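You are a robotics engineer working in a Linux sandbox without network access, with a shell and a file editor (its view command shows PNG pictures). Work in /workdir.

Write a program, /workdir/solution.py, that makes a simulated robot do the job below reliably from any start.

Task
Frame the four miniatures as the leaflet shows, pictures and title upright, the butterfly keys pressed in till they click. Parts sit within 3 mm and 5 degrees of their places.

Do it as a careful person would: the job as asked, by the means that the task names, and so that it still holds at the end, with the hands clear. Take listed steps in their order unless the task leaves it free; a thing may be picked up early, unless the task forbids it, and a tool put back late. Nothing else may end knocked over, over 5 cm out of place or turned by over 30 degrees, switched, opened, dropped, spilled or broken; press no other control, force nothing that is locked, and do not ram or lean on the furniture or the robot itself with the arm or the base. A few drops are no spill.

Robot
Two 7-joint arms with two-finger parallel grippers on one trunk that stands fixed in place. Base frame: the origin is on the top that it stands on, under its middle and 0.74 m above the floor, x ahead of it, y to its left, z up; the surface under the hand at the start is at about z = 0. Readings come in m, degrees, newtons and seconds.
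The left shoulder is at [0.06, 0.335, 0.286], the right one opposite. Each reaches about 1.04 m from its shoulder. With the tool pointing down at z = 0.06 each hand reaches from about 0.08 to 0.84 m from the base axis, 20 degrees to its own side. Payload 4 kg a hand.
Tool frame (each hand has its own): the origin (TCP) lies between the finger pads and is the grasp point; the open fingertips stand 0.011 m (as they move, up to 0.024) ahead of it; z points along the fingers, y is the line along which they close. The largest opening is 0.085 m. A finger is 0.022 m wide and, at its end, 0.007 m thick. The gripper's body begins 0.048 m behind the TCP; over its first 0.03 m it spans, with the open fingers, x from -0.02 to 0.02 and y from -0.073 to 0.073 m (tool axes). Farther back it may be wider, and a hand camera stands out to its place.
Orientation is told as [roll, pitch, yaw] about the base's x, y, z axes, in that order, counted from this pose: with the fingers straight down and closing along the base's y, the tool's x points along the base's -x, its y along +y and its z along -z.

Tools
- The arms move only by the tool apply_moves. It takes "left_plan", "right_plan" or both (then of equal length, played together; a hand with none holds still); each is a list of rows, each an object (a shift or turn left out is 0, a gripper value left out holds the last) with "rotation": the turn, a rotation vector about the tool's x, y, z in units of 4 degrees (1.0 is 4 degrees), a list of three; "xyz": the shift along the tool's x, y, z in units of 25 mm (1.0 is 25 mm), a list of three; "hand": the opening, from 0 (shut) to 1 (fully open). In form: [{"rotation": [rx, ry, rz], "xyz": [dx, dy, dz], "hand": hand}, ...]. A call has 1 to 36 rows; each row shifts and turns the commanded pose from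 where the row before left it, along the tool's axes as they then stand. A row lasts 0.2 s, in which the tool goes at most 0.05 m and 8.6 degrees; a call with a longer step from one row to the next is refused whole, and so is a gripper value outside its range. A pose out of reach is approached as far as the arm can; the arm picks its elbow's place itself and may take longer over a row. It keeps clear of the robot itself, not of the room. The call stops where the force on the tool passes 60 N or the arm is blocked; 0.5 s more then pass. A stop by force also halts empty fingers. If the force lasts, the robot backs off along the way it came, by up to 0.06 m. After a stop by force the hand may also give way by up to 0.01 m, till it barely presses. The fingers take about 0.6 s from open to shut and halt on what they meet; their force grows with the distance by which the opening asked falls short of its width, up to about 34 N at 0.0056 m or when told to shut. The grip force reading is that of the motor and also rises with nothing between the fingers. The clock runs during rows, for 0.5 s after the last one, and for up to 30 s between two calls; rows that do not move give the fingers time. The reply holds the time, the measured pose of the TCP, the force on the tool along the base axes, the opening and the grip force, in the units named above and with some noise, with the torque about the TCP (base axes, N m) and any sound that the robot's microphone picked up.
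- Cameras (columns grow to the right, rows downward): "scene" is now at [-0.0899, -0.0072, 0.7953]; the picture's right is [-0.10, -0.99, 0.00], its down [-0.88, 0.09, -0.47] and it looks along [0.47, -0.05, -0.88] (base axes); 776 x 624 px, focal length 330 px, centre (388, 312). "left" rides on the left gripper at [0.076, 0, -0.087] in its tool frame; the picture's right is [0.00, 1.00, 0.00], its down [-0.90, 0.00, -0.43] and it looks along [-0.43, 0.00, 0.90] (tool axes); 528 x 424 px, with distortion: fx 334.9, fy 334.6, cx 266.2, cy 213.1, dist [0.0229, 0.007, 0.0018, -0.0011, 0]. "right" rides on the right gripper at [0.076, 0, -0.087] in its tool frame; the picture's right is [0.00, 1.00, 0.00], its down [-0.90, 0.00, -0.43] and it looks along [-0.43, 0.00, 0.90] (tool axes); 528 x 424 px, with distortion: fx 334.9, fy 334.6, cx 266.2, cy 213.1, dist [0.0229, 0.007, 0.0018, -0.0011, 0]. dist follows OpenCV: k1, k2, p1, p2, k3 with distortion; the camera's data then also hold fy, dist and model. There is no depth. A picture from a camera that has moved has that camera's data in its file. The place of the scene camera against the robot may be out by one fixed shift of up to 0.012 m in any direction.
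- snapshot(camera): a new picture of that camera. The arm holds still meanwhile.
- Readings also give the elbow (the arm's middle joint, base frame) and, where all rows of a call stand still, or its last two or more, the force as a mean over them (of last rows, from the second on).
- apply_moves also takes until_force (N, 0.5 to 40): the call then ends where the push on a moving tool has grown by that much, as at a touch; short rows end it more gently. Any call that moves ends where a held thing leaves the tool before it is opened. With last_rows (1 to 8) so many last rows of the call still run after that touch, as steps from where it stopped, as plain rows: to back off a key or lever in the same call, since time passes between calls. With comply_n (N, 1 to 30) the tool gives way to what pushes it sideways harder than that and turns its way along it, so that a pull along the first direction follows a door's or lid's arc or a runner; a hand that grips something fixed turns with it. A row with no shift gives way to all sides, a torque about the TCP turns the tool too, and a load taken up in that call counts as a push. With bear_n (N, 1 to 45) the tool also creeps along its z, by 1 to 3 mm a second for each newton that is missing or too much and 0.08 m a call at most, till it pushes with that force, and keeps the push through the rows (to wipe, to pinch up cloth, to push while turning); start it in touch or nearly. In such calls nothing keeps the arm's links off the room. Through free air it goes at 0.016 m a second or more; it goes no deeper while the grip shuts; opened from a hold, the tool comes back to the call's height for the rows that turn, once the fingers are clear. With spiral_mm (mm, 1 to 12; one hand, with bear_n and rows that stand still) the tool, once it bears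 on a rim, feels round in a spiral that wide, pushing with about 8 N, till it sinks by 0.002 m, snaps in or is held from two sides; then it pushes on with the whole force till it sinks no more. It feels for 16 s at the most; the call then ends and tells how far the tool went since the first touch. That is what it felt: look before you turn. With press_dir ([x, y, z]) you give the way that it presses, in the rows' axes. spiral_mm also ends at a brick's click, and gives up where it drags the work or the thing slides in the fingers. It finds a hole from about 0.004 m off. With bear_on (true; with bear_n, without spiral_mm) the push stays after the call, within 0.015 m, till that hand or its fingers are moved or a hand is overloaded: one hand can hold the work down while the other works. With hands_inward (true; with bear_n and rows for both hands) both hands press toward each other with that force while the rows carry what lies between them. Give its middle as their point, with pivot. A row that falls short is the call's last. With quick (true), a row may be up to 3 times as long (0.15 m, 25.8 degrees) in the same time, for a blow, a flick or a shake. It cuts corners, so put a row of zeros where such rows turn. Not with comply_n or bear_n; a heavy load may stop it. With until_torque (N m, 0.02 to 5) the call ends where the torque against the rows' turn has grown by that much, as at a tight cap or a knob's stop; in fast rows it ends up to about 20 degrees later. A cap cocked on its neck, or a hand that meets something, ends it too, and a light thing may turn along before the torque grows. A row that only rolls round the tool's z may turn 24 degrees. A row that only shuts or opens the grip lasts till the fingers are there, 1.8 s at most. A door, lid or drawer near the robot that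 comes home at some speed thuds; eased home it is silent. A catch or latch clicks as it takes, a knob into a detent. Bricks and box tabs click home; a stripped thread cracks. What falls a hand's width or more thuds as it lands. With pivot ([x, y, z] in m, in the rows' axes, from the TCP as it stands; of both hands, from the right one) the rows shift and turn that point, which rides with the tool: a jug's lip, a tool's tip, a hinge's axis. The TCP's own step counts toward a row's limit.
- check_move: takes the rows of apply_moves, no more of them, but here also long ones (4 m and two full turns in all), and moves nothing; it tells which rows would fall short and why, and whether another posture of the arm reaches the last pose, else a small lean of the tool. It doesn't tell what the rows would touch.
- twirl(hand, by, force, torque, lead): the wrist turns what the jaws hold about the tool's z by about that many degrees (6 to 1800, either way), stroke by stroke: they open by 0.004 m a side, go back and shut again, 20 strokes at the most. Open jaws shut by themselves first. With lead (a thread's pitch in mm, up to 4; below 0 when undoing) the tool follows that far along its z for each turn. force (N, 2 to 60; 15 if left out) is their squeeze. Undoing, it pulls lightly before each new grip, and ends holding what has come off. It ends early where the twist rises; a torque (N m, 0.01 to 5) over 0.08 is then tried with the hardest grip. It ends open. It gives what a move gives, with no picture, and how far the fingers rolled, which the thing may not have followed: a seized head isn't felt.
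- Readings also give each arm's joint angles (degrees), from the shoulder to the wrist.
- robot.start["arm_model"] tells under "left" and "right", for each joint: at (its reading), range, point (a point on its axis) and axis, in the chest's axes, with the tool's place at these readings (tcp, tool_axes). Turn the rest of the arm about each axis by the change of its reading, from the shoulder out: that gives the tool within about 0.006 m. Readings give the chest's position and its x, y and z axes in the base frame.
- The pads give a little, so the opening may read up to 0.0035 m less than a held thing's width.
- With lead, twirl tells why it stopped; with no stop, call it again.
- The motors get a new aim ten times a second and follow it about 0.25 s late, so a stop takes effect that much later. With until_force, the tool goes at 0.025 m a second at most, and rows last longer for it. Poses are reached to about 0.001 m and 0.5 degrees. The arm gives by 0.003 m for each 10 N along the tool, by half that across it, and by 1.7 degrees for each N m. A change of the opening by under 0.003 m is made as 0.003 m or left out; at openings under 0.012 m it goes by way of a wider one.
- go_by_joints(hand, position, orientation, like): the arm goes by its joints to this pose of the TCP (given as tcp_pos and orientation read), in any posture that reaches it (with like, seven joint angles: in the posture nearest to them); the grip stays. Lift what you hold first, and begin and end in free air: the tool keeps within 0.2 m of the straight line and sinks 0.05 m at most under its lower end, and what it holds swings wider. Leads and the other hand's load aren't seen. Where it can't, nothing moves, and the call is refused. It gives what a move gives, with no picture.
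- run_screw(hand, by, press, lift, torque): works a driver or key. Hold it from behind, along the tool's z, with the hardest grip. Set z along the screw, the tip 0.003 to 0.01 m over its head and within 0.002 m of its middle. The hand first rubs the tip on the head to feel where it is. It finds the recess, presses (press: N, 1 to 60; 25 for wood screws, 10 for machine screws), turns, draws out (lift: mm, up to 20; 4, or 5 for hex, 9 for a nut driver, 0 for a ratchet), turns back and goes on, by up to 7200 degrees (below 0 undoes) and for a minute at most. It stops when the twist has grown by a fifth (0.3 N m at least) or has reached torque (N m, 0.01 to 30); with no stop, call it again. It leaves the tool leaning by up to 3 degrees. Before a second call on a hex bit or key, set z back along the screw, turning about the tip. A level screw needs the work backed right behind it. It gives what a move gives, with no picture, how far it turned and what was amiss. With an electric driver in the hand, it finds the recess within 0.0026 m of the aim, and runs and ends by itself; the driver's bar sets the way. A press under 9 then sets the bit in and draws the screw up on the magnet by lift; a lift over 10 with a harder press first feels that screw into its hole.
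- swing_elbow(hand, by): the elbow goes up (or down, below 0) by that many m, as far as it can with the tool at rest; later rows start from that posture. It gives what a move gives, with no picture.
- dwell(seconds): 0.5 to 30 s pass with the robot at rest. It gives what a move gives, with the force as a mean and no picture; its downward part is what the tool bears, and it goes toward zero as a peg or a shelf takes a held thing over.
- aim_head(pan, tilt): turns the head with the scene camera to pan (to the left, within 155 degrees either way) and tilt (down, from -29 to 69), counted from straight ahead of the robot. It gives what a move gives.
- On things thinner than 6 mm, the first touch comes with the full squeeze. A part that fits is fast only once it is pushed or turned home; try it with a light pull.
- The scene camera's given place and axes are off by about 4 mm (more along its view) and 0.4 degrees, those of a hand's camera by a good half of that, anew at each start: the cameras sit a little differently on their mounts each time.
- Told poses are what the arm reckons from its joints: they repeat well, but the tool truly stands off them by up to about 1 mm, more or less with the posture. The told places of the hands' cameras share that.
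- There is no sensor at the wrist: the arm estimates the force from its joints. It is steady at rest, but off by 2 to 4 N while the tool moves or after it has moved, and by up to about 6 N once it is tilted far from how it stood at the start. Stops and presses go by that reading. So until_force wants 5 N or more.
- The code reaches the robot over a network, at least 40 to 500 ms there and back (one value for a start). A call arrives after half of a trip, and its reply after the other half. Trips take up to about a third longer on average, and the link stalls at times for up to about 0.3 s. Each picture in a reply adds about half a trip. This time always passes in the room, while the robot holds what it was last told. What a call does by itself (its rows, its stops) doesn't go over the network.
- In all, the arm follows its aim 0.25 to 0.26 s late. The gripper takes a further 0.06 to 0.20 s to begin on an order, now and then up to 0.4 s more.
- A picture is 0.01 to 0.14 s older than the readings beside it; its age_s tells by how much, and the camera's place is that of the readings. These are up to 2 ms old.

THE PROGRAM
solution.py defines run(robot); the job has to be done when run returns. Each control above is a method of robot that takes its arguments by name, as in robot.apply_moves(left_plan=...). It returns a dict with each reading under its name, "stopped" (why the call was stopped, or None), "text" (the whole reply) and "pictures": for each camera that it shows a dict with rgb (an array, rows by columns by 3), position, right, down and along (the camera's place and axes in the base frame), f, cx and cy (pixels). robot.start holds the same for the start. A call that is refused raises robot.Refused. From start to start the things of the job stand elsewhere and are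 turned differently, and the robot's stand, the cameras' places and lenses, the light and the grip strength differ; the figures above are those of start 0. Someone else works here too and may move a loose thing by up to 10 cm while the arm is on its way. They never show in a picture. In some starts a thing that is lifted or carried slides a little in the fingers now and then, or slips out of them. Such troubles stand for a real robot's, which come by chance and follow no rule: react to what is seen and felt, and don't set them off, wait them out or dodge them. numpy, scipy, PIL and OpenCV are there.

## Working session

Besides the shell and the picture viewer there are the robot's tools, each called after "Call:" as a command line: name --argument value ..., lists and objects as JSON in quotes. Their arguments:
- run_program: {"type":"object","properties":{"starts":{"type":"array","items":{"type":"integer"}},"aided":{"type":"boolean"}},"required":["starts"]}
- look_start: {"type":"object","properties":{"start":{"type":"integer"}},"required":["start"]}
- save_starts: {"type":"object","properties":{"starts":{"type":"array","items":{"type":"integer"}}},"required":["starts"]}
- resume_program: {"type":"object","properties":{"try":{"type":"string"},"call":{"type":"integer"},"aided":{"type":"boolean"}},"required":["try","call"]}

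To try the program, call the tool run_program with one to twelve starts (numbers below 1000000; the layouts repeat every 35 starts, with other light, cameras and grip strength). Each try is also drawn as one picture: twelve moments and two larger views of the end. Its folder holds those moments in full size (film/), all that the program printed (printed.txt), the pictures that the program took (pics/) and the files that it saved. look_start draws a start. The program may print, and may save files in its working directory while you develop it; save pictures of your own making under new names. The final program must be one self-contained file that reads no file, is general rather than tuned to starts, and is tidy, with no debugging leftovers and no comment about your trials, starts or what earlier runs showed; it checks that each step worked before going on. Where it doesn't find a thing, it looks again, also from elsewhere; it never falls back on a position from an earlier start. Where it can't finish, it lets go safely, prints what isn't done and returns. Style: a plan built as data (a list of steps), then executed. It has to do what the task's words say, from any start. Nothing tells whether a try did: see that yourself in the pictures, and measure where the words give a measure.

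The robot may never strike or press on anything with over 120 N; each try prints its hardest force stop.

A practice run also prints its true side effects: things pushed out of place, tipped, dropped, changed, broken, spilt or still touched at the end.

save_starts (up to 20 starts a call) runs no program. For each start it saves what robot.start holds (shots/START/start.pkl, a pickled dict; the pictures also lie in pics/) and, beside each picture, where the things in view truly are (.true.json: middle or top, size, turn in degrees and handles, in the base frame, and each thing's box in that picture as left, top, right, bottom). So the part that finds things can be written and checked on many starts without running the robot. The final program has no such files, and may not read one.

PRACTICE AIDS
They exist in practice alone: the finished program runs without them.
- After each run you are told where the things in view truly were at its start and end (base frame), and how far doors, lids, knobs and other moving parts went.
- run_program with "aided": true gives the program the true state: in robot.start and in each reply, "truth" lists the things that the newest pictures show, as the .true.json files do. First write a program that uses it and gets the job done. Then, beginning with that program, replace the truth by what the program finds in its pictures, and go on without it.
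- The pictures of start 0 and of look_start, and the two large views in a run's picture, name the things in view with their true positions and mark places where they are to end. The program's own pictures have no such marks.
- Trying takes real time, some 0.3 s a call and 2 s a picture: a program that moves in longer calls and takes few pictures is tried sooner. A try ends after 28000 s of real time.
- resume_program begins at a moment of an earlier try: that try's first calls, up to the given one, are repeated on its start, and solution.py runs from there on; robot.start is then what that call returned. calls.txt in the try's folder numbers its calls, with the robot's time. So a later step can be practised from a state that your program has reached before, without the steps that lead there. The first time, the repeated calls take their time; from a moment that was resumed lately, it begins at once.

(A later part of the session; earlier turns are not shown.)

Call:
run_program --starts '[21,56,91,126,161,55,66,59,65,57,58,60]' --aided true

```text
start 21: the program ran to its end; ended at 550 s after 269 calls; force stops 0; side effects: none; picture: runs/026_start21/film.png
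truly, at the start (base frame, m): green miniature painting middle [0.358, 0.162, 0.006], turned -94.0 degrees; yellow miniature painting middle [0.616, 0.055, 0.006], turned -72.0 degrees; red miniature painting middle [0.601, -0.09, 0.006], turned -60.0 degrees; blue miniature painting middle [0.251, 0.149, 0.006], turned 17.0 degrees; pinned moulding middle [0.821, -0.039, 0.016], turned 104.0 degrees; moulding middle [0.147, -0.023, 0.011], turned 86.0 degrees; moulding middle [0.712, -0.073, 0.011], turned 104.0 degrees; moulding middle [0.252, -0.266, 0.011], turned 23.0 degrees; title plate middle [0.625, 0.167, 0.005], turned -98.0 degrees; butterfly key middle [0.401, -0.164, 0.007], turned 17.0 degrees; butterfly key middle [0.219, -0.015, 0.007], turned -141.0 degrees; butterfly key middle [0.272, -0.152, 0.007], turned 59.0 degrees; butterfly key middle [0.205, 0.036, 0.007], turned 9.0 degrees; leaflet middle [0.42, 0.319, 0.133], turned 0.0 degrees; frame back middle [0.42, -0.005, 0.015], turned 0.0 degrees
truly, at the end (base frame, m): green miniature painting middle [0.385, 0.031, 0.021], turned 0.0 degrees; yellow miniature painting middle [0.456, 0.03, 0.021], turned 0.0 degrees; red miniature painting middle [0.384, -0.041, 0.021], turned 0.0 degrees; blue miniature painting middle [0.457, -0.041, 0.021], turned 0.0 degrees; pinned moulding middle [0.42, -0.101, 0.031], turned 0.0 degrees; moulding middle [0.42, 0.091, 0.026], turned -180.0 degrees; moulding middle [0.324, -0.005, 0.026], turned -90.0 degrees; moulding middle [0.516, -0.005, 0.026], turned 90.0 degrees; title plate middle [0.421, -0.102, 0.042], turned 0.0 degrees; butterfly key middle [0.516, -0.101, 0.034], turned 0.0 degrees; butterfly key middle [0.324, 0.091, 0.034], turned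 -180.0 degrees; butterfly key middle [0.324, -0.101, 0.034], turned 89.0 degrees; butterfly key middle [0.516, 0.091, 0.034], turned -90.0 degrees; leaflet middle [0.42, 0.319, 0.133], turned 0.0 degrees; frame back middle [0.42, -0.005, 0.015], turned 0.0 degrees
The miniatures are framed.
calls 269 sim 549.9 real 966

start 56: the program ran to its end; ended at 567 s after 275 calls; force stops 0; side effects: none; picture: runs/026_start56/film.png
truly, at the start (base frame, m): green miniature painting middle [0.358, 0.162, 0.006], turned -94.0 degrees; yellow miniature painting middle [0.616, 0.055, 0.006], turned -72.0 degrees; red miniature painting middle [0.601, -0.09, 0.006], turned -60.0 degrees; blue miniature painting middle [0.251, 0.149, 0.006], turned 17.0 degrees; pinned moulding middle [0.821, -0.039, 0.016], turned 104.0 degrees; moulding middle [0.147, -0.023, 0.011], turned 86.0 degrees; moulding middle [0.712, -0.073, 0.011], turned 104.0 degrees; moulding middle [0.252, -0.266, 0.011], turned 23.0 degrees; title plate middle [0.625, 0.167, 0.005], turned -98.0 degrees; butterfly key middle [0.401, -0.164, 0.007], turned 17.0 degrees; butterfly key middle [0.219, -0.015, 0.007], turned -141.0 degrees; butterfly key middle [0.272, -0.152, 0.007], turned 59.0 degrees; butterfly key middle [0.205, 0.036, 0.007], turned 9.0 degrees; leaflet middle [0.42, 0.319, 0.133], turned 0.0 degrees; frame back middle [0.42, -0.005, 0.015], turned 0.0 degrees
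truly, at the end (base frame, m): green miniature painting middle [0.385, 0.031, 0.021], turned 0.0 degrees; yellow miniature painting middle [0.457, 0.03, 0.021], turned 0.0 degrees; red miniature painting middle [0.384, -0.041, 0.021], turned 0.0 degrees; blue miniature painting middle [0.456, -0.041, 0.021], turned 0.0 degrees; pinned moulding middle [0.42, -0.101, 0.031], turned 0.0 degrees; moulding middle [0.517, -0.006, 0.026], turned 90.0 degrees; moulding middle [0.421, 0.091, 0.026], turned 180.0 degrees; moulding middle [0.324, -0.005, 0.026], turned -90.0 degrees; title plate middle [0.42, -0.102, 0.042], turned 0.0 degrees; butterfly key middle [0.516, -0.102, 0.034], turned 0.0 degrees; butterfly key middle [0.517, 0.09, 0.034], turned -90.0 degrees; butterfly key middle [0.324, -0.101, 0.034], turned 89.0 degrees; butterfly key middle [0.325, 0.091, 0.034], turned 0.0 degrees; leaflet middle [0.42, 0.319, 0.133], turned 0.0 degrees; frame back middle [0.42, -0.005, 0.015], turned 0.0 degrees
The miniatures are framed.
calls 275 sim 567.2 real 928

start 91: the program ran to its end; ended at 662 s after 233 calls; force stops 0; side effects: none; picture: runs/026_start91/film.png
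truly, at the start (base frame, m): green miniature painting middle [0.358, 0.162, 0.006], turned -94.0 degrees; yellow miniature painting middle [0.616, 0.054, 0.006], turned -73.0 degrees; red miniature painting middle [0.6, -0.09, 0.006], turned -60.0 degrees; blue miniature painting middle [0.251, 0.149, 0.006], turned 17.0 degrees; pinned moulding middle [0.821, -0.039, 0.016], turned 104.0 degrees; moulding middle [0.147, -0.023, 0.011], turned 86.0 degrees; moulding middle [0.712, -0.073, 0.011], turned 104.0 degrees; moulding middle [0.251, -0.266, 0.011], turned 23.0 degrees; title plate middle [0.625, 0.167, 0.005], turned -98.0 degrees; butterfly key middle [0.401, -0.164, 0.007], turned 17.0 degrees; butterfly key middle [0.219, -0.015, 0.007], turned -142.0 degrees; butterfly key middle [0.272, -0.152, 0.007], turned 59.0 degrees; butterfly key middle [0.205, 0.036, 0.007], turned 9.0 degrees; leaflet middle [0.42, 0.319, 0.133], turned 0.0 degrees; frame back middle [0.42, -0.005, 0.015], turned 0.0 degrees
truly, at the end (base frame, m): green miniature painting middle [0.384, 0.031, 0.021], turned 0.0 degrees; yellow miniature painting middle [0.456, 0.031, 0.021], turned 0.0 degrees; red miniature painting middle [0.383, -0.042, 0.021], turned 0.0 degrees; blue miniature painting middle [0.456, -0.041, 0.021], turned 0.0 degrees; pinned moulding middle [0.839, -0.023, 0.016], turned 98.0 degrees; moulding middle [0.147, -0.023, 0.011], turned 86.0 degrees; moulding middle [0.712, -0.073, 0.011], turned 104.0 degrees; moulding middle [0.251, -0.266, 0.011], turned 23.0 degrees; title plate middle [0.625, 0.167, 0.005], turned -98.0 degrees; butterfly key middle [0.401, -0.164, 0.007], turned 17.0 degrees; butterfly key middle [0.219, -0.015, 0.007], turned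 -142.0 degrees; butterfly key middle [0.272, -0.152, 0.007], turned 59.0 degrees; butterfly key middle [0.205, 0.036, 0.007], turned 9.0 degrees; shut pencil case middle [-0.135, 0.015, 0.017], turned 8.0 degrees; leaflet middle [0.42, 0.319, 0.133], turned 0.0 degrees; frame back middle [0.42, -0.005, 0.015], turned 0.0 degrees
fit the yellow miniature: the yellow miniature is no longer where it was
fit the pinned moulding: the moulding slipped out of the fingers
fit the pinned moulding: no moulding is to be found within reach
fit the pinned moulding: there is no free way for the arm
fit the pinned moulding: there is no free way for the arm
fit the pinned moulding: there is no free way for the arm
fit the pinned moulding: there is no free way for the arm
fit the pinned moulding: there is no free way for the arm
fit the pinned moulding: there is no free way for the arm
stand clear: there is no free way for the arm
stand clear: there is no free way for the arm
stand clear: there is no free way for the arm
Not done: fit the pinned moulding; fit the right moulding; fit the top moulding; fit the left moulding; fit the top right key; press the top right key; fit the top left key; press the top left key; fit the bottom left key; press the bottom left key; fit the bottom right key; press the bottom right key; fit the title plate; look over the frame
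calls 233 sim 661.6 real 1139

start 126: the program ran to its end; ended at 1135 s after 600 calls; force stops 0; side effects: none; picture: runs/026_start126/film.png
truly, at the start (base frame, m): green miniature painting middle [0.358, 0.162, 0.006], turned -94.0 degrees; yellow miniature painting middle [0.616, 0.054, 0.006], turned -73.0 degrees; red miniature painting middle [0.6, -0.09, 0.006], turned -60.0 degrees; blue miniature painting middle [0.251, 0.149, 0.006], turned 17.0 degrees; pinned moulding middle [0.821, -0.039, 0.016], turned 104.0 degrees; moulding middle [0.147, -0.023, 0.011], turned 86.0 degrees; moulding middle [0.712, -0.073, 0.011], turned 104.0 degrees; moulding middle [0.251, -0.266, 0.011], turned 23.0 degrees; title plate middle [0.625, 0.167, 0.005], turned -98.0 degrees; butterfly key middle [0.401, -0.164, 0.007], turned 17.0 degrees; butterfly key middle [0.219, -0.015, 0.007], turned -142.0 degrees; butterfly key middle [0.272, -0.152, 0.007], turned 59.0 degrees; butterfly key middle [0.205, 0.036, 0.007], turned 9.0 degrees; leaflet middle [0.42, 0.319, 0.133], turned 0.0 degrees; frame back middle [0.42, -0.005, 0.015], turned 0.0 degrees
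truly, at the end (base frame, m): green miniature painting middle [0.385, 0.031, 0.021], turned 0.0 degrees; yellow miniature painting middle [0.456, 0.03, 0.021], turned 0.0 degrees; red miniature painting middle [0.385, -0.042, 0.021], turned 0.0 degrees; blue miniature painting middle [0.457, -0.041, 0.021], turned 0.0 degrees; pinned moulding middle [0.42, -0.101, 0.031], turned 0.0 degrees; moulding middle [0.421, 0.091, 0.026], turned -180.0 degrees; moulding middle [0.324, -0.006, 0.026], turned -90.0 degrees; moulding middle [0.516, -0.005, 0.026], turned 90.0 degrees; title plate middle [0.625, 0.167, 0.005], turned -98.0 degrees; butterfly key middle [0.22, -0.089, 0.006], turned 0.0 degrees; frame back middle [0.42, -0.005, 0.015], turned 0.0 degrees; shut pencil case middle [-0.135, 0.015, 0.017], turned 8.0 degrees; leaflet middle [0.42, 0.319, 0.133], turned 0.0 degrees
fit the yellow miniature: no yellow miniature is to be found within reach
fit the bottom left key: the butterfly key slipped out of the fingers
fit the bottom left key: the butterfly key cannot be gripped so that it reaches its place
CRASH RuntimeError('too many calls') [(922, 'rise'), (890, 'move'), (875, 'play'), (1771, 'call')]
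calls 602 sim 1134.8 real 1816

start 161: the program ran to its end; ended at 583 s after 277 calls; force stops 0; side effects: none; picture: runs/026_start161/film.png
truly, at the start (base frame, m): green miniature painting middle [0.358, 0.162, 0.006], turned -94.0 degrees; yellow miniature painting middle [0.616, 0.054, 0.006], turned -73.0 degrees; red miniature painting middle [0.6, -0.09, 0.006], turned -60.0 degrees; blue miniature painting middle [0.251, 0.149, 0.006], turned 17.0 degrees; pinned moulding middle [0.821, -0.039, 0.016], turned 104.0 degrees; moulding middle [0.147, -0.023, 0.011], turned 86.0 degrees; moulding middle [0.712, -0.073, 0.011], turned 104.0 degrees; moulding middle [0.251, -0.266, 0.011], turned 23.0 degrees; title plate middle [0.625, 0.167, 0.005], turned -98.0 degrees; butterfly key middle [0.401, -0.164, 0.007], turned 17.0 degrees; butterfly key middle [0.219, -0.015, 0.007], turned -142.0 degrees; butterfly key middle [0.272, -0.152, 0.007], turned 59.0 degrees; butterfly key middle [0.205, 0.036, 0.007], turned 9.0 degrees; leaflet middle [0.42, 0.319, 0.133], turned 0.0 degrees; frame back middle [0.42, -0.005, 0.015], turned 0.0 degrees
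truly, at the end (base frame, m): green miniature painting middle [0.384, 0.03, 0.021], turned 0.0 degrees; yellow miniature painting middle [0.456, 0.031, 0.021], turned 0.0 degrees; red miniature painting middle [0.384, -0.041, 0.021], turned 0.0 degrees; blue miniature painting middle [0.457, -0.041, 0.021], turned 0.0 degrees; pinned moulding middle [0.421, -0.101, 0.031], turned 0.0 degrees; moulding middle [0.42, 0.091, 0.026], turned -180.0 degrees; moulding middle [0.324, -0.005, 0.026], turned -90.0 degrees; moulding middle [0.516, -0.005, 0.026], turned 90.0 degrees; title plate middle [0.421, -0.101, 0.042], turned 0.0 degrees; butterfly key middle [0.517, -0.101, 0.034], turned 0.0 degrees; butterfly key middle [0.324, 0.091, 0.034], turned 180.0 degrees; butterfly key middle [0.325, -0.101, 0.034], turned 90.0 degrees; butterfly key middle [0.516, 0.091, 0.034], turned -90.0 degrees; leaflet middle [0.42, 0.319, 0.133], turned 0.0 degrees; frame back middle [0.42, -0.005, 0.015], turned 0.0 degrees
fit the green miniature: the green miniature is no longer where it was
The miniatures are framed.
calls 277 sim 583.4 real 987

start 55: the program ran to its end; ended at 677 s after 331 calls; force stops 0; side effects: none; picture: runs/026_start55/film.png
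truly, at the start (base frame, m): green miniature painting middle [0.103, -0.017, 0.006], turned 68.0 degrees; yellow miniature painting middle [0.399, -0.531, 0.006], turned 38.0 degrees; red miniature painting middle [0.251, -0.463, 0.006], turned -105.0 degrees; blue miniature painting middle [0.351, -0.095, 0.006], turned -127.0 degrees; pinned moulding middle [0.541, -0.653, 0.016], turned 173.0 degrees; moulding middle [0.382, 0.045, 0.011], turned -14.0 degrees; moulding middle [0.197, -0.558, 0.011], turned -165.0 degrees; moulding middle [0.432, 0.163, 0.011], turned 178.0 degrees; title plate middle [0.579, -0.586, 0.005], turned 9.0 degrees; butterfly key middle [0.247, 0.134, 0.007], turned -173.0 degrees; butterfly key middle [0.167, -0.402, 0.007], turned -47.0 degrees; butterfly key middle [0.215, -0.072, 0.007], turned -163.0 degrees; butterfly key middle [0.504, -0.211, 0.007], turned 75.0 degrees; leaflet middle [0.648, -0.314, 0.133], turned -89.0 degrees; frame back middle [0.345, -0.27, 0.015], turned -90.0 degrees; shut pencil case middle [0.365, 0.285, 0.017], turned -82.0 degrees
truly, at the end (base frame, m): green miniature painting middle [0.381, -0.235, 0.021], turned -90.0 degrees; yellow miniature painting middle [0.381, -0.306, 0.021], turned -90.0 degrees; red miniature painting middle [0.309, -0.235, 0.021], turned -90.0 degrees; blue miniature painting middle [0.309, -0.307, 0.021], turned -90.0 degrees; pinned moulding middle [0.249, -0.271, 0.031], turned -90.0 degrees; moulding middle [0.345, -0.367, 0.026], turned 0.0 degrees; moulding middle [0.345, -0.175, 0.026], turned -180.0 degrees; moulding middle [0.441, -0.271, 0.026], turned 90.0 degrees; title plate middle [0.249, -0.272, 0.042], turned -90.0 degrees; butterfly key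 middle [0.441, -0.367, 0.034], turned 180.0 degrees; butterfly key middle [0.249, -0.367, 0.034], turned 90.0 degrees; butterfly key middle [0.249, -0.176, 0.034], turned -180.0 degrees; butterfly key middle [0.441, -0.175, 0.034], turned 90.0 degrees; sketchbook middle [0.355, -0.825, 0.009], turned -95.0 degrees
The miniatures are framed.
calls 331 sim 677.4 real 1104

start 66: the program ran to its end; ended at 590 s after 280 calls; force stops 0; side effects: none; picture: runs/026_start66/film.png
truly, at the start (base frame, m): green miniature painting middle [0.103, 0.091, 0.006], turned 89.0 degrees; yellow miniature painting middle [0.242, -0.292, 0.006], turned -60.0 degrees; red miniature painting middle [0.347, -0.245, 0.006], turned -53.0 degrees; blue miniature painting middle [0.52, 0.142, 0.006], turned 163.0 degrees; pinned moulding middle [0.334, -0.462, 0.016], turned 168.0 degrees; moulding middle [0.169, 0.242, 0.011], turned 178.0 degrees; moulding middle [0.244, -0.386, 0.011], turned 2.0 degrees; moulding middle [0.423, 0.363, 0.011], turned -176.0 degrees; title plate middle [0.572, -0.482, 0.005], turned -50.0 degrees; butterfly key middle [0.361, 0.144, 0.007], turned -170.0 degrees; butterfly key middle [0.385, 0.215, 0.007], turned -80.0 degrees; butterfly key middle [0.15, -0.15, 0.007], turned 7.0 degrees; butterfly key middle [0.413, 0.138, 0.007], turned 48.0 degrees; leaflet middle [0.622, -0.187, 0.133], turned -76.0 degrees; frame back middle [0.345, -0.07, 0.015], turned -90.0 degrees; shut pencil case middle [0.365, 0.485, 0.017], turned -82.0 degrees
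truly, at the end (base frame, m): green miniature painting middle [0.381, -0.034, 0.021], turned -90.0 degrees; yellow miniature painting middle [0.382, -0.107, 0.021], turned -90.0 degrees; red miniature painting middle [0.309, -0.035, 0.021], turned -90.0 degrees; blue miniature painting middle [0.31, -0.107, 0.021], turned -90.0 degrees; pinned moulding middle [0.249, -0.07, 0.031], turned -90.0 degrees; moulding middle [0.345, 0.026, 0.026], turned 180.0 degrees; moulding middle [0.345, -0.166, 0.026], turned 0.0 degrees; moulding middle [0.441, -0.07, 0.026], turned 90.0 degrees; title plate middle [0.249, -0.07, 0.042], turned -90.0 degrees; butterfly key middle [0.249, 0.026, 0.034], turned 180.0 degrees; butterfly key middle [0.441, 0.026, 0.034], turned -90.0 degrees; butterfly key middle [0.249, -0.166, 0.034], turned 90.0 degrees; sketchbook middle [0.355, -0.625, 0.009], turned -95.0 degrees; shut pencil case middle [0.365, 0.485, 0.017], turned -82.0 degrees
fit the bottom right key: the butterfly key slipped out of the fingers
The miniatures are framed.
calls 280 sim 590.4 real 971

start 59: the program ran to its end; ended at 753 s after 318 calls; force stops 0; side effects: none; picture: runs/026_start59/film.png
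truly, at the start (base frame, m): green miniature painting middle [0.145, -0.044, 0.006], turned 94.0 degrees; yellow miniature painting middle [0.569, -0.644, 0.006], turned -27.0 degrees; red miniature painting middle [0.398, -0.656, 0.006], turned 21.0 degrees; blue miniature painting middle [0.524, 0.005, 0.006], turned 177.0 degrees; pinned moulding middle [0.3, -0.457, 0.016], turned 16.0 degrees; moulding middle [0.341, 0.036, 0.011], turned -8.0 degrees; moulding middle [0.204, -0.554, 0.011], turned -179.0 degrees; moulding middle [0.314, 0.154, 0.011], turned -161.0 degrees; title plate middle [0.417, -0.57, 0.005], turned -155.0 degrees; butterfly key middle [0.212, -0.109, 0.007], turned 143.0 degrees; butterfly key middle [0.249, -0.028, 0.007], turned 32.0 degrees; butterfly key middle [0.444, -0.062, 0.007], turned -133.0 degrees; butterfly key middle [0.194, -0.203, 0.007], turned 57.0 degrees; frame back middle [0.345, -0.27, 0.015], turned -90.0 degrees; leaflet middle [0.654, -0.284, 0.133], turned -95.0 degrees; sketchbook middle [0.355, -0.825, 0.009], turned -95.0 degrees
truly, at the end (base frame, m): green miniature painting middle [0.381, -0.234, 0.021], turned -90.0 degrees; yellow miniature painting middle [0.381, -0.307, 0.021], turned -90.0 degrees; red miniature painting middle [0.31, -0.234, 0.021], turned -90.0 degrees; blue miniature painting middle [0.31, -0.307, 0.021], turned -90.0 degrees; pinned moulding middle [0.249, -0.271, 0.031], turned -90.0 degrees; moulding middle [0.345, -0.367, 0.026], turned 0.0 degrees; moulding middle [0.346, -0.175, 0.026], turned -180.0 degrees; moulding middle [0.442, -0.271, 0.026], turned 90.0 degrees; title plate middle [0.249, -0.271, 0.042], turned -91.0 degrees; butterfly key middle [0.25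, -0.175, 0.034], turned 180.0 degrees; butterfly key middle [0.441, -0.367, 0.034], turned -1.0 degrees; butterfly key middle [0.442, -0.175, 0.034], turned -90.0 degrees; butterfly key middle [0.249, -0.367, 0.034], turned 90.0 degrees; sketchbook middle [0.355, -0.825, 0.009], turned -95.0 degrees
fit the yellow miniature: the yellow miniature slipped out of the fingers
fit the pinned moulding: the moulding slipped out of the fingers
The miniatures are framed.
calls 318 sim 753.1 real 1259

start 65: the program ran to its end; ended at 614 s after 267 calls; force stops 0; side effects: none; picture: runs/026_start65/film.png
truly, at the start (base frame, m): green miniature painting middle [0.074, -0.204, 0.006], turned 51.0 degrees; yellow miniature painting middle [0.455, -0.477, 0.006], turned 95.0 degrees; red miniature painting middle [0.349, -0.516, 0.006], turned -20.0 degrees; blue miniature painting middle [0.469, -0.07, 0.006], turned 115.0 degrees; pinned moulding middle [0.303, -0.681, 0.016], turned 15.0 degrees; moulding middle [0.349, 0.09, 0.011], turned 16.0 degrees; moulding middle [0.303, -0.593, 0.011], turned -1.0 degrees; moulding middle [0.269, 0.177, 0.011], turned -4.0 degrees; title plate middle [0.464, -0.558, 0.005], turned -135.0 degrees; butterfly key middle [0.307, -0.072, 0.007], turned -122.0 degrees; butterfly key middle [0.092, -0.06, 0.007], turned 90.0 degrees; butterfly key middle [0.387, -0.111, 0.007], turned -170.0 degrees; butterfly key middle [0.211, -0.046, 0.007], turned 75.0 degrees; leaflet middle [0.67, -0.281, 0.133], turned -89.0 degrees; frame back middle [0.345, -0.27, 0.015], turned -90.0 degrees; sketchbook middle [0.355, -0.825, 0.009], turned -95.0 degrees
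truly, at the end (base frame, m): green miniature painting middle [0.38, -0.235, 0.021], turned -90.0 degrees; yellow miniature painting middle [0.38, -0.306, 0.021], turned -90.0 degrees; red miniature painting middle [0.309, -0.234, 0.021], turned -90.0 degrees; blue miniature painting middle [0.308, -0.307, 0.021], turned -90.0 degrees; pinned moulding middle [0.248, -0.271, 0.031], turned -90.0 degrees; moulding middle [0.44, -0.271, 0.026], turned 90.0 degrees; moulding middle [0.345, -0.174, 0.026], turned -180.0 degrees; moulding middle [0.344, -0.367, 0.026], turned 0.0 degrees; title plate middle [0.247, -0.271, 0.042], turned -90.0 degrees; butterfly key middle [0.44, -0.366, 0.034], turned -180.0 degrees; butterfly key middle [0.249, -0.175, 0.034], turned -179.0 degrees; butterfly key middle [0.441, -0.175, 0.034], turned 90.0 degrees; butterfly key middle [0.248, -0.367, 0.034], turned 90.0 degrees; sketchbook middle [0.355, -0.825, 0.009], turned -95.0 degrees
The miniatures are framed.
calls 267 sim 614.0 real 1063

start 57: the program ran to its end; ended at 618 s after 271 calls; force stops 0; side effects: none; picture: runs/026_start57/film.png
truly, at the start (base frame, m): green miniature painting middle [0.19, 0.46, 0.006], turned -43.0 degrees; yellow miniature painting middle [0.203, -0.042, 0.006], turned 89.0 degrees; red miniature painting middle [0.458, 0.167, 0.006], turned 2.0 degrees; blue miniature painting middle [0.4, 0.358, 0.006], turned -84.0 degrees; pinned moulding middle [0.271, -0.275, 0.016], turned 6.0 degrees; moulding middle [0.37, 0.433, 0.011], turned -2.0 degrees; moulding middle [0.398, -0.175, 0.011], turned -11.0 degrees; moulding middle [0.358, 0.542, 0.011], turned -20.0 degrees; title plate middle [0.571,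 -0.245, 0.005], turned 88.0 degrees; butterfly key middle [0.097, 0.235, 0.007], turned -61.0 degrees; butterfly key middle [0.152, 0.171, 0.007], turned -162.0 degrees; butterfly key middle [0.221, 0.565, 0.007], turned 88.0 degrees; butterfly key middle [0.195, 0.28, 0.007], turned -3.0 degrees; shut pencil case middle [0.315, 0.685, 0.017], turned -82.0 degrees; frame back middle [0.295, 0.13, 0.015], turned -90.0 degrees; brush tin middle [0.638, 0.717, 0.101], turned -90.0 degrees
truly, at the end (base frame, m): green miniature painting middle [0.33, 0.165, 0.021], turned -90.0 degrees; yellow miniature painting middle [0.33, 0.093, 0.021], turned -90.0 degrees; red miniature painting middle [0.258, 0.165, 0.021], turned -90.0 degrees; blue miniature painting middle [0.259, 0.093, 0.021], turned -90.0 degrees; pinned moulding middle [0.198, 0.129, 0.031], turned -90.0 degrees; moulding middle [0.39, 0.129, 0.026], turned 90.0 degrees; moulding middle [0.294, 0.225, 0.026], turned 180.0 degrees; moulding middle [0.294, 0.033, 0.026], turned 0.0 degrees; title plate middle [0.197, 0.13, 0.042], turned -90.0 degrees; butterfly key middle [0.198, 0.033, 0.034], turned -90.0 degrees; butterfly key middle [0.39, 0.225, 0.034], turned 90.0 degrees; butterfly key middle [0.198, 0.225, 0.034], turned 1.0 degrees; shut pencil case middle [0.315, 0.685, 0.017], turned -82.0 degrees; sketchbook middle [0.305, -0.765, 0.009], turned -85.0 degrees
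The miniatures are framed.
calls 271 sim 618.2 real 1069

start 58: the program ran to its end; ended at 556 s after 275 calls; force stops 0; side effects: none; picture: runs/026_start58/film.png
truly, at the start (base frame, m): green miniature painting middle [0.429, 0.134, 0.006], turned -70.0 degrees; yellow miniature painting middle [0.612, -0.367, 0.006], turned 18.0 degrees; red miniature painting middle [0.203, -0.32, 0.006], turned -30.0 degrees; blue miniature painting middle [0.52, 0.144, 0.006], turned 95.0 degrees; pinned moulding middle [0.283, -0.483, 0.016], turned -5.0 degrees; moulding middle [0.367, 0.242, 0.011], turned -2.0 degrees; moulding middle [0.293, -0.413, 0.011], turned 4.0 degrees; moulding middle [0.403, 0.354, 0.011], turned -175.0 degrees; title plate middle [0.506, -0.244, 0.005], turned 150.0 degrees; butterfly key middle [0.177, 0.025, 0.007], turned 95.0 degrees; butterfly key middle [0.36, 0.074, 0.007], turned 116.0 degrees; butterfly key middle [0.322, 0.123, 0.007], turned 70.0 degrees; butterfly key middle [0.198, 0.306, 0.007], turned 143.0 degrees; frame back middle [0.345, -0.07, 0.015], turned -90.0 degrees; leaflet middle [0.668, -0.054, 0.133], turned -91.0 degrees; shut pencil case middle [0.365, 0.485, 0.017], turned -82.0 degrees
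truly, at the end (base frame, m): green miniature painting middle [0.381, -0.035, 0.021], turned -90.0 degrees; yellow miniature painting middle [0.381, -0.106, 0.021], turned -90.0 degrees; red miniature painting middle [0.309, -0.035, 0.021], turned -90.0 degrees; blue miniature painting middle [0.309, -0.106, 0.021], turned -90.0 degrees; pinned moulding middle [0.249, -0.07, 0.031], turned -90.0 degrees; moulding middle [0.345, -0.167, 0.026], turned 0.0 degrees; moulding middle [0.441, -0.071, 0.026], turned 90.0 degrees; moulding middle [0.345, 0.025, 0.026], turned -180.0 degrees; title plate middle [0.248, -0.07, 0.042], turned -90.0 degrees; butterfly key middle [0.441, -0.166, 0.034], turned -180.0 degrees; butterfly key middle [0.249, -0.166, 0.034], turned 90.0 degrees; butterfly key middle [0.441, 0.025, 0.034], turned 90.0 degrees; butterfly key middle [0.249, 0.025, 0.034], turned -180.0 degrees; sketchbook middle [0.355, -0.625, 0.009], turned -95.0 degrees; shut pencil case middle [0.365, 0.485, 0.017], turned -82.0 degrees
The miniatures are framed.
calls 275 sim 556.3 real 914

start 60: the program ran to its end; ended at 625 s after 277 calls; force stops 0; side effects: none; picture: runs/026_start60/film.png
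truly, at the start (base frame, m): green miniature painting middle [0.298, 0.164, 0.006], turned 28.0 degrees; yellow miniature painting middle [0.121, -0.225, 0.006], turned -140.0 degrees; red miniature painting middle [0.511, 0.031, 0.006], turned 81.0 degrees; blue miniature painting middle [0.503, 0.281, 0.006], turned 24.0 degrees; pinned moulding middle [0.239, -0.431, 0.016], turned -21.0 degrees; moulding middle [0.336, 0.242, 0.011], turned 5.0 degrees; moulding middle [0.312, -0.232, 0.011], turned 176.0 degrees; moulding middle [0.3, 0.325, 0.011], turned -170.0 degrees; title plate middle [0.607, -0.416, 0.005], turned 126.0 degrees; butterfly key middle [0.521, 0.11, 0.007], turned -74.0 degrees; butterfly key middle [0.489, 0.188, 0.007], turned -23.0 degrees; butterfly key middle [0.137, -0.002, 0.007], turned 31.0 degrees; butterfly key middle [0.173, -0.062, 0.007], turned -90.0 degrees; leaflet middle [0.664, -0.055, 0.133], turned -90.0 degrees; frame back middle [0.345, -0.07, 0.015], turned -90.0 degrees; shut pencil case middle [0.365, 0.485, 0.017], turned -82.0 degrees
truly, at the end (base frame, m): green miniature painting middle [0.381, -0.034, 0.021], turned -90.0 degrees; yellow miniature painting middle [0.381, -0.106, 0.021], turned -90.0 degrees; red miniature painting middle [0.308, -0.034, 0.021], turned -90.0 degrees; blue miniature painting middle [0.309, -0.105, 0.021], turned -90.0 degrees; pinned moulding middle [0.248, -0.07, 0.031], turned -90.0 degrees; moulding middle [0.345, -0.166, 0.026], turned 0.0 degrees; moulding middle [0.344, 0.027, 0.026], turned -180.0 degrees; moulding middle [0.441, -0.069, 0.026], turned 90.0 degrees; title plate middle [0.248, -0.07, 0.042], turned -90.0 degrees; butterfly key middle [0.248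, 0.026, 0.034], turned 1.0 degrees; butterfly key middle [0.249, -0.166, 0.034], turned -90.0 degrees; sketchbook middle [0.355, -0.625, 0.009], turned -95.0 degrees; shut pencil case middle [0.365, 0.485, 0.017], turned -82.0 degrees
fit the yellow miniature: the yellow miniature is no longer where it was
The miniatures are framed.
calls 277 sim 625.0 real 1081
```

```bash
cd /workdir && grep -v "     fit" runs/026_start91/log.txt | awk '/slipped/{p=1} {l[NR]=$0} END{}1' | grep -n "slipped" | head -2; grep -v "     fit" runs/026_start91/log.txt | grep -B9 -A12 "slipped" | cut -c1-215; echo ...; grep -v "     fit" runs/026_start91/log.txt | tail -22 | cut -c1-200
```

```text
100:>> fit the pinned moulding: the moulding slipped out of the fingers
90 go_by r  t 217.5 [392.0, -687.6, 326.3] [2.1, 0.9, 111.2] F [-0.1, 0.4, 0.0] w 84.8 0.2 [-46, 25, 0, 71, 2, 84, -23]  
91 go_by r  t 219.6 [192.8, -695.9, 369.8] [0.1, 0.2, 110.1] F [0.6, 0.7, 0.4] w 84.8 0.0 [-68, 10, 2, 84, 0, 86, 1]  
92 go_by l  t 225.2 [788.9, 88.6, 141.6] [0.1, 40.1, 104.2] F [-0.6, -2.4, -0.1] w 84.8 0.1 [10, 65, 20, 42, -60, 72, 92]  
93 snapshot left
94 apply l  t 229.1 [806.5, 18.2, 68.4] [0.2, 40.1, 104.3] F [-0.5, -2.6, -0.3] w 44.8 0.0 [14, 75, 19, 32, -60, 67, 86]  
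95 snapshot left
96 apply l {'until_force': 8.0} t 233.0 [806.7, 19.8, 33.0] [0.1, 40.1, 104.3] F [-2.5, -1.8, 0.8] w 44.8 0.0 [14, 78, 20, 32, -63, 65, 89]  
97 apply l  t 234.4 [806.7, 19.8, 33.2] [0.1, 40.2, 104.3] F [-2.4, -1.8, 0.8] w 31.9 35.9 [14, 78, 20, 32, -63, 65, 89]  
98 apply l  t 236.4 [806.0, 19.9, 92.7] [0.1, 40.1, 104.3] F [-0.2, -2.6, -0.9] w 0.0 28.1 [14, 73, 20, 32, -61, 69, 85] stopped in row 5 (left hand): the held thing left the tool; the commanded pose is now the meas
>> fit the pinned moulding: the moulding slipped out of the fingers
99 apply l  t 238.2 [806.2, 20.0, 93.1] [0.1, 40.2, 104.3] F [-0.2, -2.7, -0.8] w 85.1 0.2 [14, 73, 20, 32, -61, 69, 85]  
100 go_by l  t 242.7 [774.6, 87.2, 160.8] [0.1, 24.8, 134.8] F [0.6, -1.1, -2.2] w 85.1 0.0 [5, 56, -23, 52, 8, 52, 27]  
101 snapshot left
102 apply l  t 244.4 [739.1, 52.2, 160.6] [-0.2, 25.2, 134.8] F [1.8, 0.0, -2.1] w 85.1 0.0 [8, 52, -22, 61, 9, 46, 22]  
103 snapshot left
104 go_by l  t 260.1 [273.0, -254.7, 161.3] [0.0, 0.1, -158.0] F [1.2, -0.2, -0.2] w 85.1 0.0 [60, 52, -24, 56, 20, 76, -103]  
105 snapshot left
106 go_by l  t 269.2 [145.8, -46.6, 161.3] [0.1, 0.2, 85.4] F [2.4, -1.7, -0.3] w 85.1 0.1 [46, 27, -43, 110, 24, 52, -6]  
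107 snapshot left
108 go_by l  t 276.2 [444.1, 262.4, 369.7] [0.1, 0.1, 169.9] F [2.0, -1.2, -1.0] w 85.1 0.0 [8, 10, -2, 83, 0, 86, 0]  
109 snapshot scene
110 go_by r  t 279.0 [193.8, -695.9, 369.5] [0.2, 0.1, 110.1] F [0.6, 0.7, 0.4] w 84.8 0.0 [-68, 10, 2, 84, 0, 86, 0]  
...
223 go_by r  t 638.7 [-87.4, 220.3, 173.1] [-0.2, 9.9, -45.0] F [-1.4, -4.4, 0.6] w 84.8 0.0 [84, 40, -31, 81, 18, 55, 18]  
224 snapshot right
225 apply r  t 640.4 [-52.4, 255.6, 173.0] [-0.3, 9.9, -45.0] F [-1.4, -2.9, 2.1] w 84.8 0.0 [82, 44, -31, 74, 18, 59, 24]  
226 snapshot right
227 go_by r  t 650.5 [-97.3, 156.3, 181.3] [-1.3, 13.4, -12.5] F [-1.2, -1.6, 0.2] w 84.8 0.1 [80, 36, -33, 90, 8, 54, 57]  
228 go_by r  t 653.0 [109.3, 91.4, 180.9] [-1.1, 13.4, -12.5] F [-3.7, -1.2, -0.5] w 84.8 0.1 [46, 30, -40, 101, 7, 55, 82]  
229 go_by r  t 657.3 [128.8, -118.3, 180.8] [0.3, 10.1, 90.0] F [-2.0, 1.3, 1.3] w 84.8 0.1 [13, 34, -89, 126, 34, 69, 149]  
230 go_by r  t 660.0 [-64.9, -192.6, 173.8] [-0.2, 10.0, 90.0] F [-1.4, -1.0, 0.6] w 84.8 0.1 [52, 18, -85, 133, 14, 53, 124]  
231 snapshot right
232 apply r  t 661.6 [-115.3, -192.9, 173.9] [-0.3, 10.1, 90.0] F [-0.3, -0.8, 0.5] w 84.8 0.0 [71, 20, -75, 129, 14, 53, 114]  
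233 snapshot right
>> fit the pinned moulding: no moulding is to be found within reach
>> fit the pinned moulding: there is no free way for the arm
>> fit the pinned moulding: there is no free way for the arm
>> fit the pinned moulding: there is no free way for the arm
>> fit the pinned moulding: there is no free way for the arm
>> fit the pinned moulding: there is no free way for the arm
>> fit the pinned moulding: there is no free way for the arm
>> stand clear: there is no free way for the arm
>> stand clear: there is no free way for the arm
>> stand clear: there is no free way for the arm
>> Not done: fit the pinned moulding; fit the right moulding; fit the top moulding; fit the left moulding; fit the top right key; press the top right key; fit the top left key; press the top left key;
```

```bash
cd /workdir && grep -n ">>" runs/026_start126/log.txt; awk '/^3[0-9] |^4[0-9] /{p=1} /^5[0-9] /{exit} p' runs/026_start126/log.txt | cut -c1-190 | head -50
```

```text
245:>> fit the yellow miniature: no yellow miniature is to be found within reach
955:>> fit the bottom left key: the butterfly key slipped out of the fingers
1211:>> fit the bottom left key: the butterfly key cannot be gripped so that it reaches its place
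1321:>> CRASH RuntimeError('too many calls') [(922, 'rise'), (890, 'move'), (875, 'play'), (1771, 'call')]
30 snapshot left
     fit held green miniature [383.11, 31.32, 69.25, 0.14, -0.55, -0.61] d [-0.46, -0.03, -0.57, 0.04, -0.76, -0.21] sup 0.89 seen 0.76
     fit measure group [383.88, 30.94, 15.13, -0.01, 0.02, -0.14] d [-0.14, 0.16, 0.13, -0.01, 0.02, -0.01] sup 0.95 seen 0.33
31 apply l  t 94.1 [384.5, 30.9, 62.8] [-0.1, -0.5, -179.9] F [-1.0, 0.1, 0.8] w 56.0 40.1 [22, 41, -30, 105, 29, 42, -69]  
32 apply l {'until_force': 8.0} t 97.3 [383.8, 31.2, 39.9] [-0.1, -0.2, -179.8] F [-0.4, 2.2, -0.2] w 56.0 39.6 [24, 43, -28, 106, 31, 38, -70] stopped in row 11 (left hand): touch 
33 apply l  t 99.0 [385.0, 31.0, 39.7] [-0.2, -0.7, -179.8] F [-0.4, 1.8, 0.6] w 60.7 0.0 [24, 44, -28, 105, 30, 39, -70]  
34 apply l  t 100.4 [384.3, 31.7, 74.9] [-0.1, -0.7, -179.8] F [-1.8, 0.9, -1.0] w 60.7 0.1 [22, 40, -31, 104, 28, 44, -67]  
35 apply l  t 101.7 [384.4, 30.8, 135.2] [0.0, -0.1, -179.9] F [-0.5, 0.7, 1.1] w 85.3 0.0 [20, 34, -34, 101, 23, 52, -64]  
36 snapshot left
     fit sits group [420.28, -5.53, 15.43, -0.03, 0.01, -0.12] d [0.34, -0.23, 0.42, -0.03, 0.01, 0.01] sup 0.87 seen 0.66
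     fit sits MINIATURE [385.13, 30.54, 16.51, -0.03, 0.06, 0.1] d [0.78, -0.01, 0.6, -0.0, 0.05, 0.22] sup 0.95 seen 1.00
37 go_by l  t 106.3 [444.3, 262.6, 370.3] [-0.1, 0.0, 169.9] F [-1.5, 0.1, 1.4] w 85.3 0.0 [8, 11, -2, 83, 0, 86, 0]  
38 snapshot scene
39 go_by r  t 108.6 [193.5, -696.8, 370.5] [-0.1, -0.1, 110.3] F [0.5, 1.1, -1.3] w 85.3 0.0 [-67, 10, 4, 83, -1, 86, 2]  
40 snapshot right
41 go_by r  t 110.6 [193.5, -696.8, 370.5] [-0.1, -0.1, 110.3] F [0.6, 1.2, -1.3] w 85.3 0.1 [-67, 10, 4, 83, -1, 86, 2]  
42 go_by l  t 111.5 [444.3, 262.4, 369.9] [-0.1, -0.1, 169.9] F [-1.5, -0.1, 1.3] w 85.3 0.0 [8, 11, -2, 83, 0, 86, 0]  
43 snapshot left
44 go_by l  t 115.4 [421.2, -186.8, 137.5] [0.0, 9.9, 135.3] F [-1.4, 2.7, 0.8] w 85.3 0.1 [43, 48, -26, 71, 26, 57, -28]  
45 snapshot left
46 apply l  t 116.9 [385.6, -221.2, 137.5] [-0.1, 9.9, 134.9] F [-1.5, 1.5, 0.7] w 85.3 0.1 [48, 49, -26, 68, 26, 58, -32]  
47 snapshot left
     fit sits group [420.4, -5.04, 15.06, -0.01, 0.02, -0.07] d [0.46, 0.25, 0.06, -0.01, 0.02, 0.06] sup 0.70 seen 0.44
     fit sits MINIATURE [456.44, 30.91, 15.54, -0.01, 0.02, -0.07] d [0.0, 0.0, 0.0, 0.0, 0.0, 0.0] sup 0.00 seen 0.00
48 go_by l  t 120.3 [421.6, -26.2, 138.6] [0.1, 10.1, 134.9] F [-0.2, 0.7, -0.4] w 85.3 0.1 [23, 35, -33, 99, 28, 43, -23]  
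49 snapshot left
```

```bash
cd /workdir && ls && wc -l parts/*.py && ls runs | tail -30
```

```text
dev
parts
pics
runs
shots
solution.py
start0
   88 parts/a_geometry.py
  123 parts/b_shapes.py
  214 parts/c_vision.py
  222 parts/d_arms.py
  161 parts/e_kinds.py
  180 parts/f_motion.py
  174 parts/g_telling.py
  593 parts/h_job.py
 1755 total
023_start22
023_start23
023_start24
023_start25
023_start26
023_start27
023_start28
023_start29
023_start30
023_start31
025_start13
025_start16
025_start20
025_start21
025_start26
025_start31
025_start56
025_start91
026_start126
026_start161
026_start21
026_start55
026_start56
026_start57
026_start58
026_start59
026_start60
026_start65
026_start66
026_start91
```

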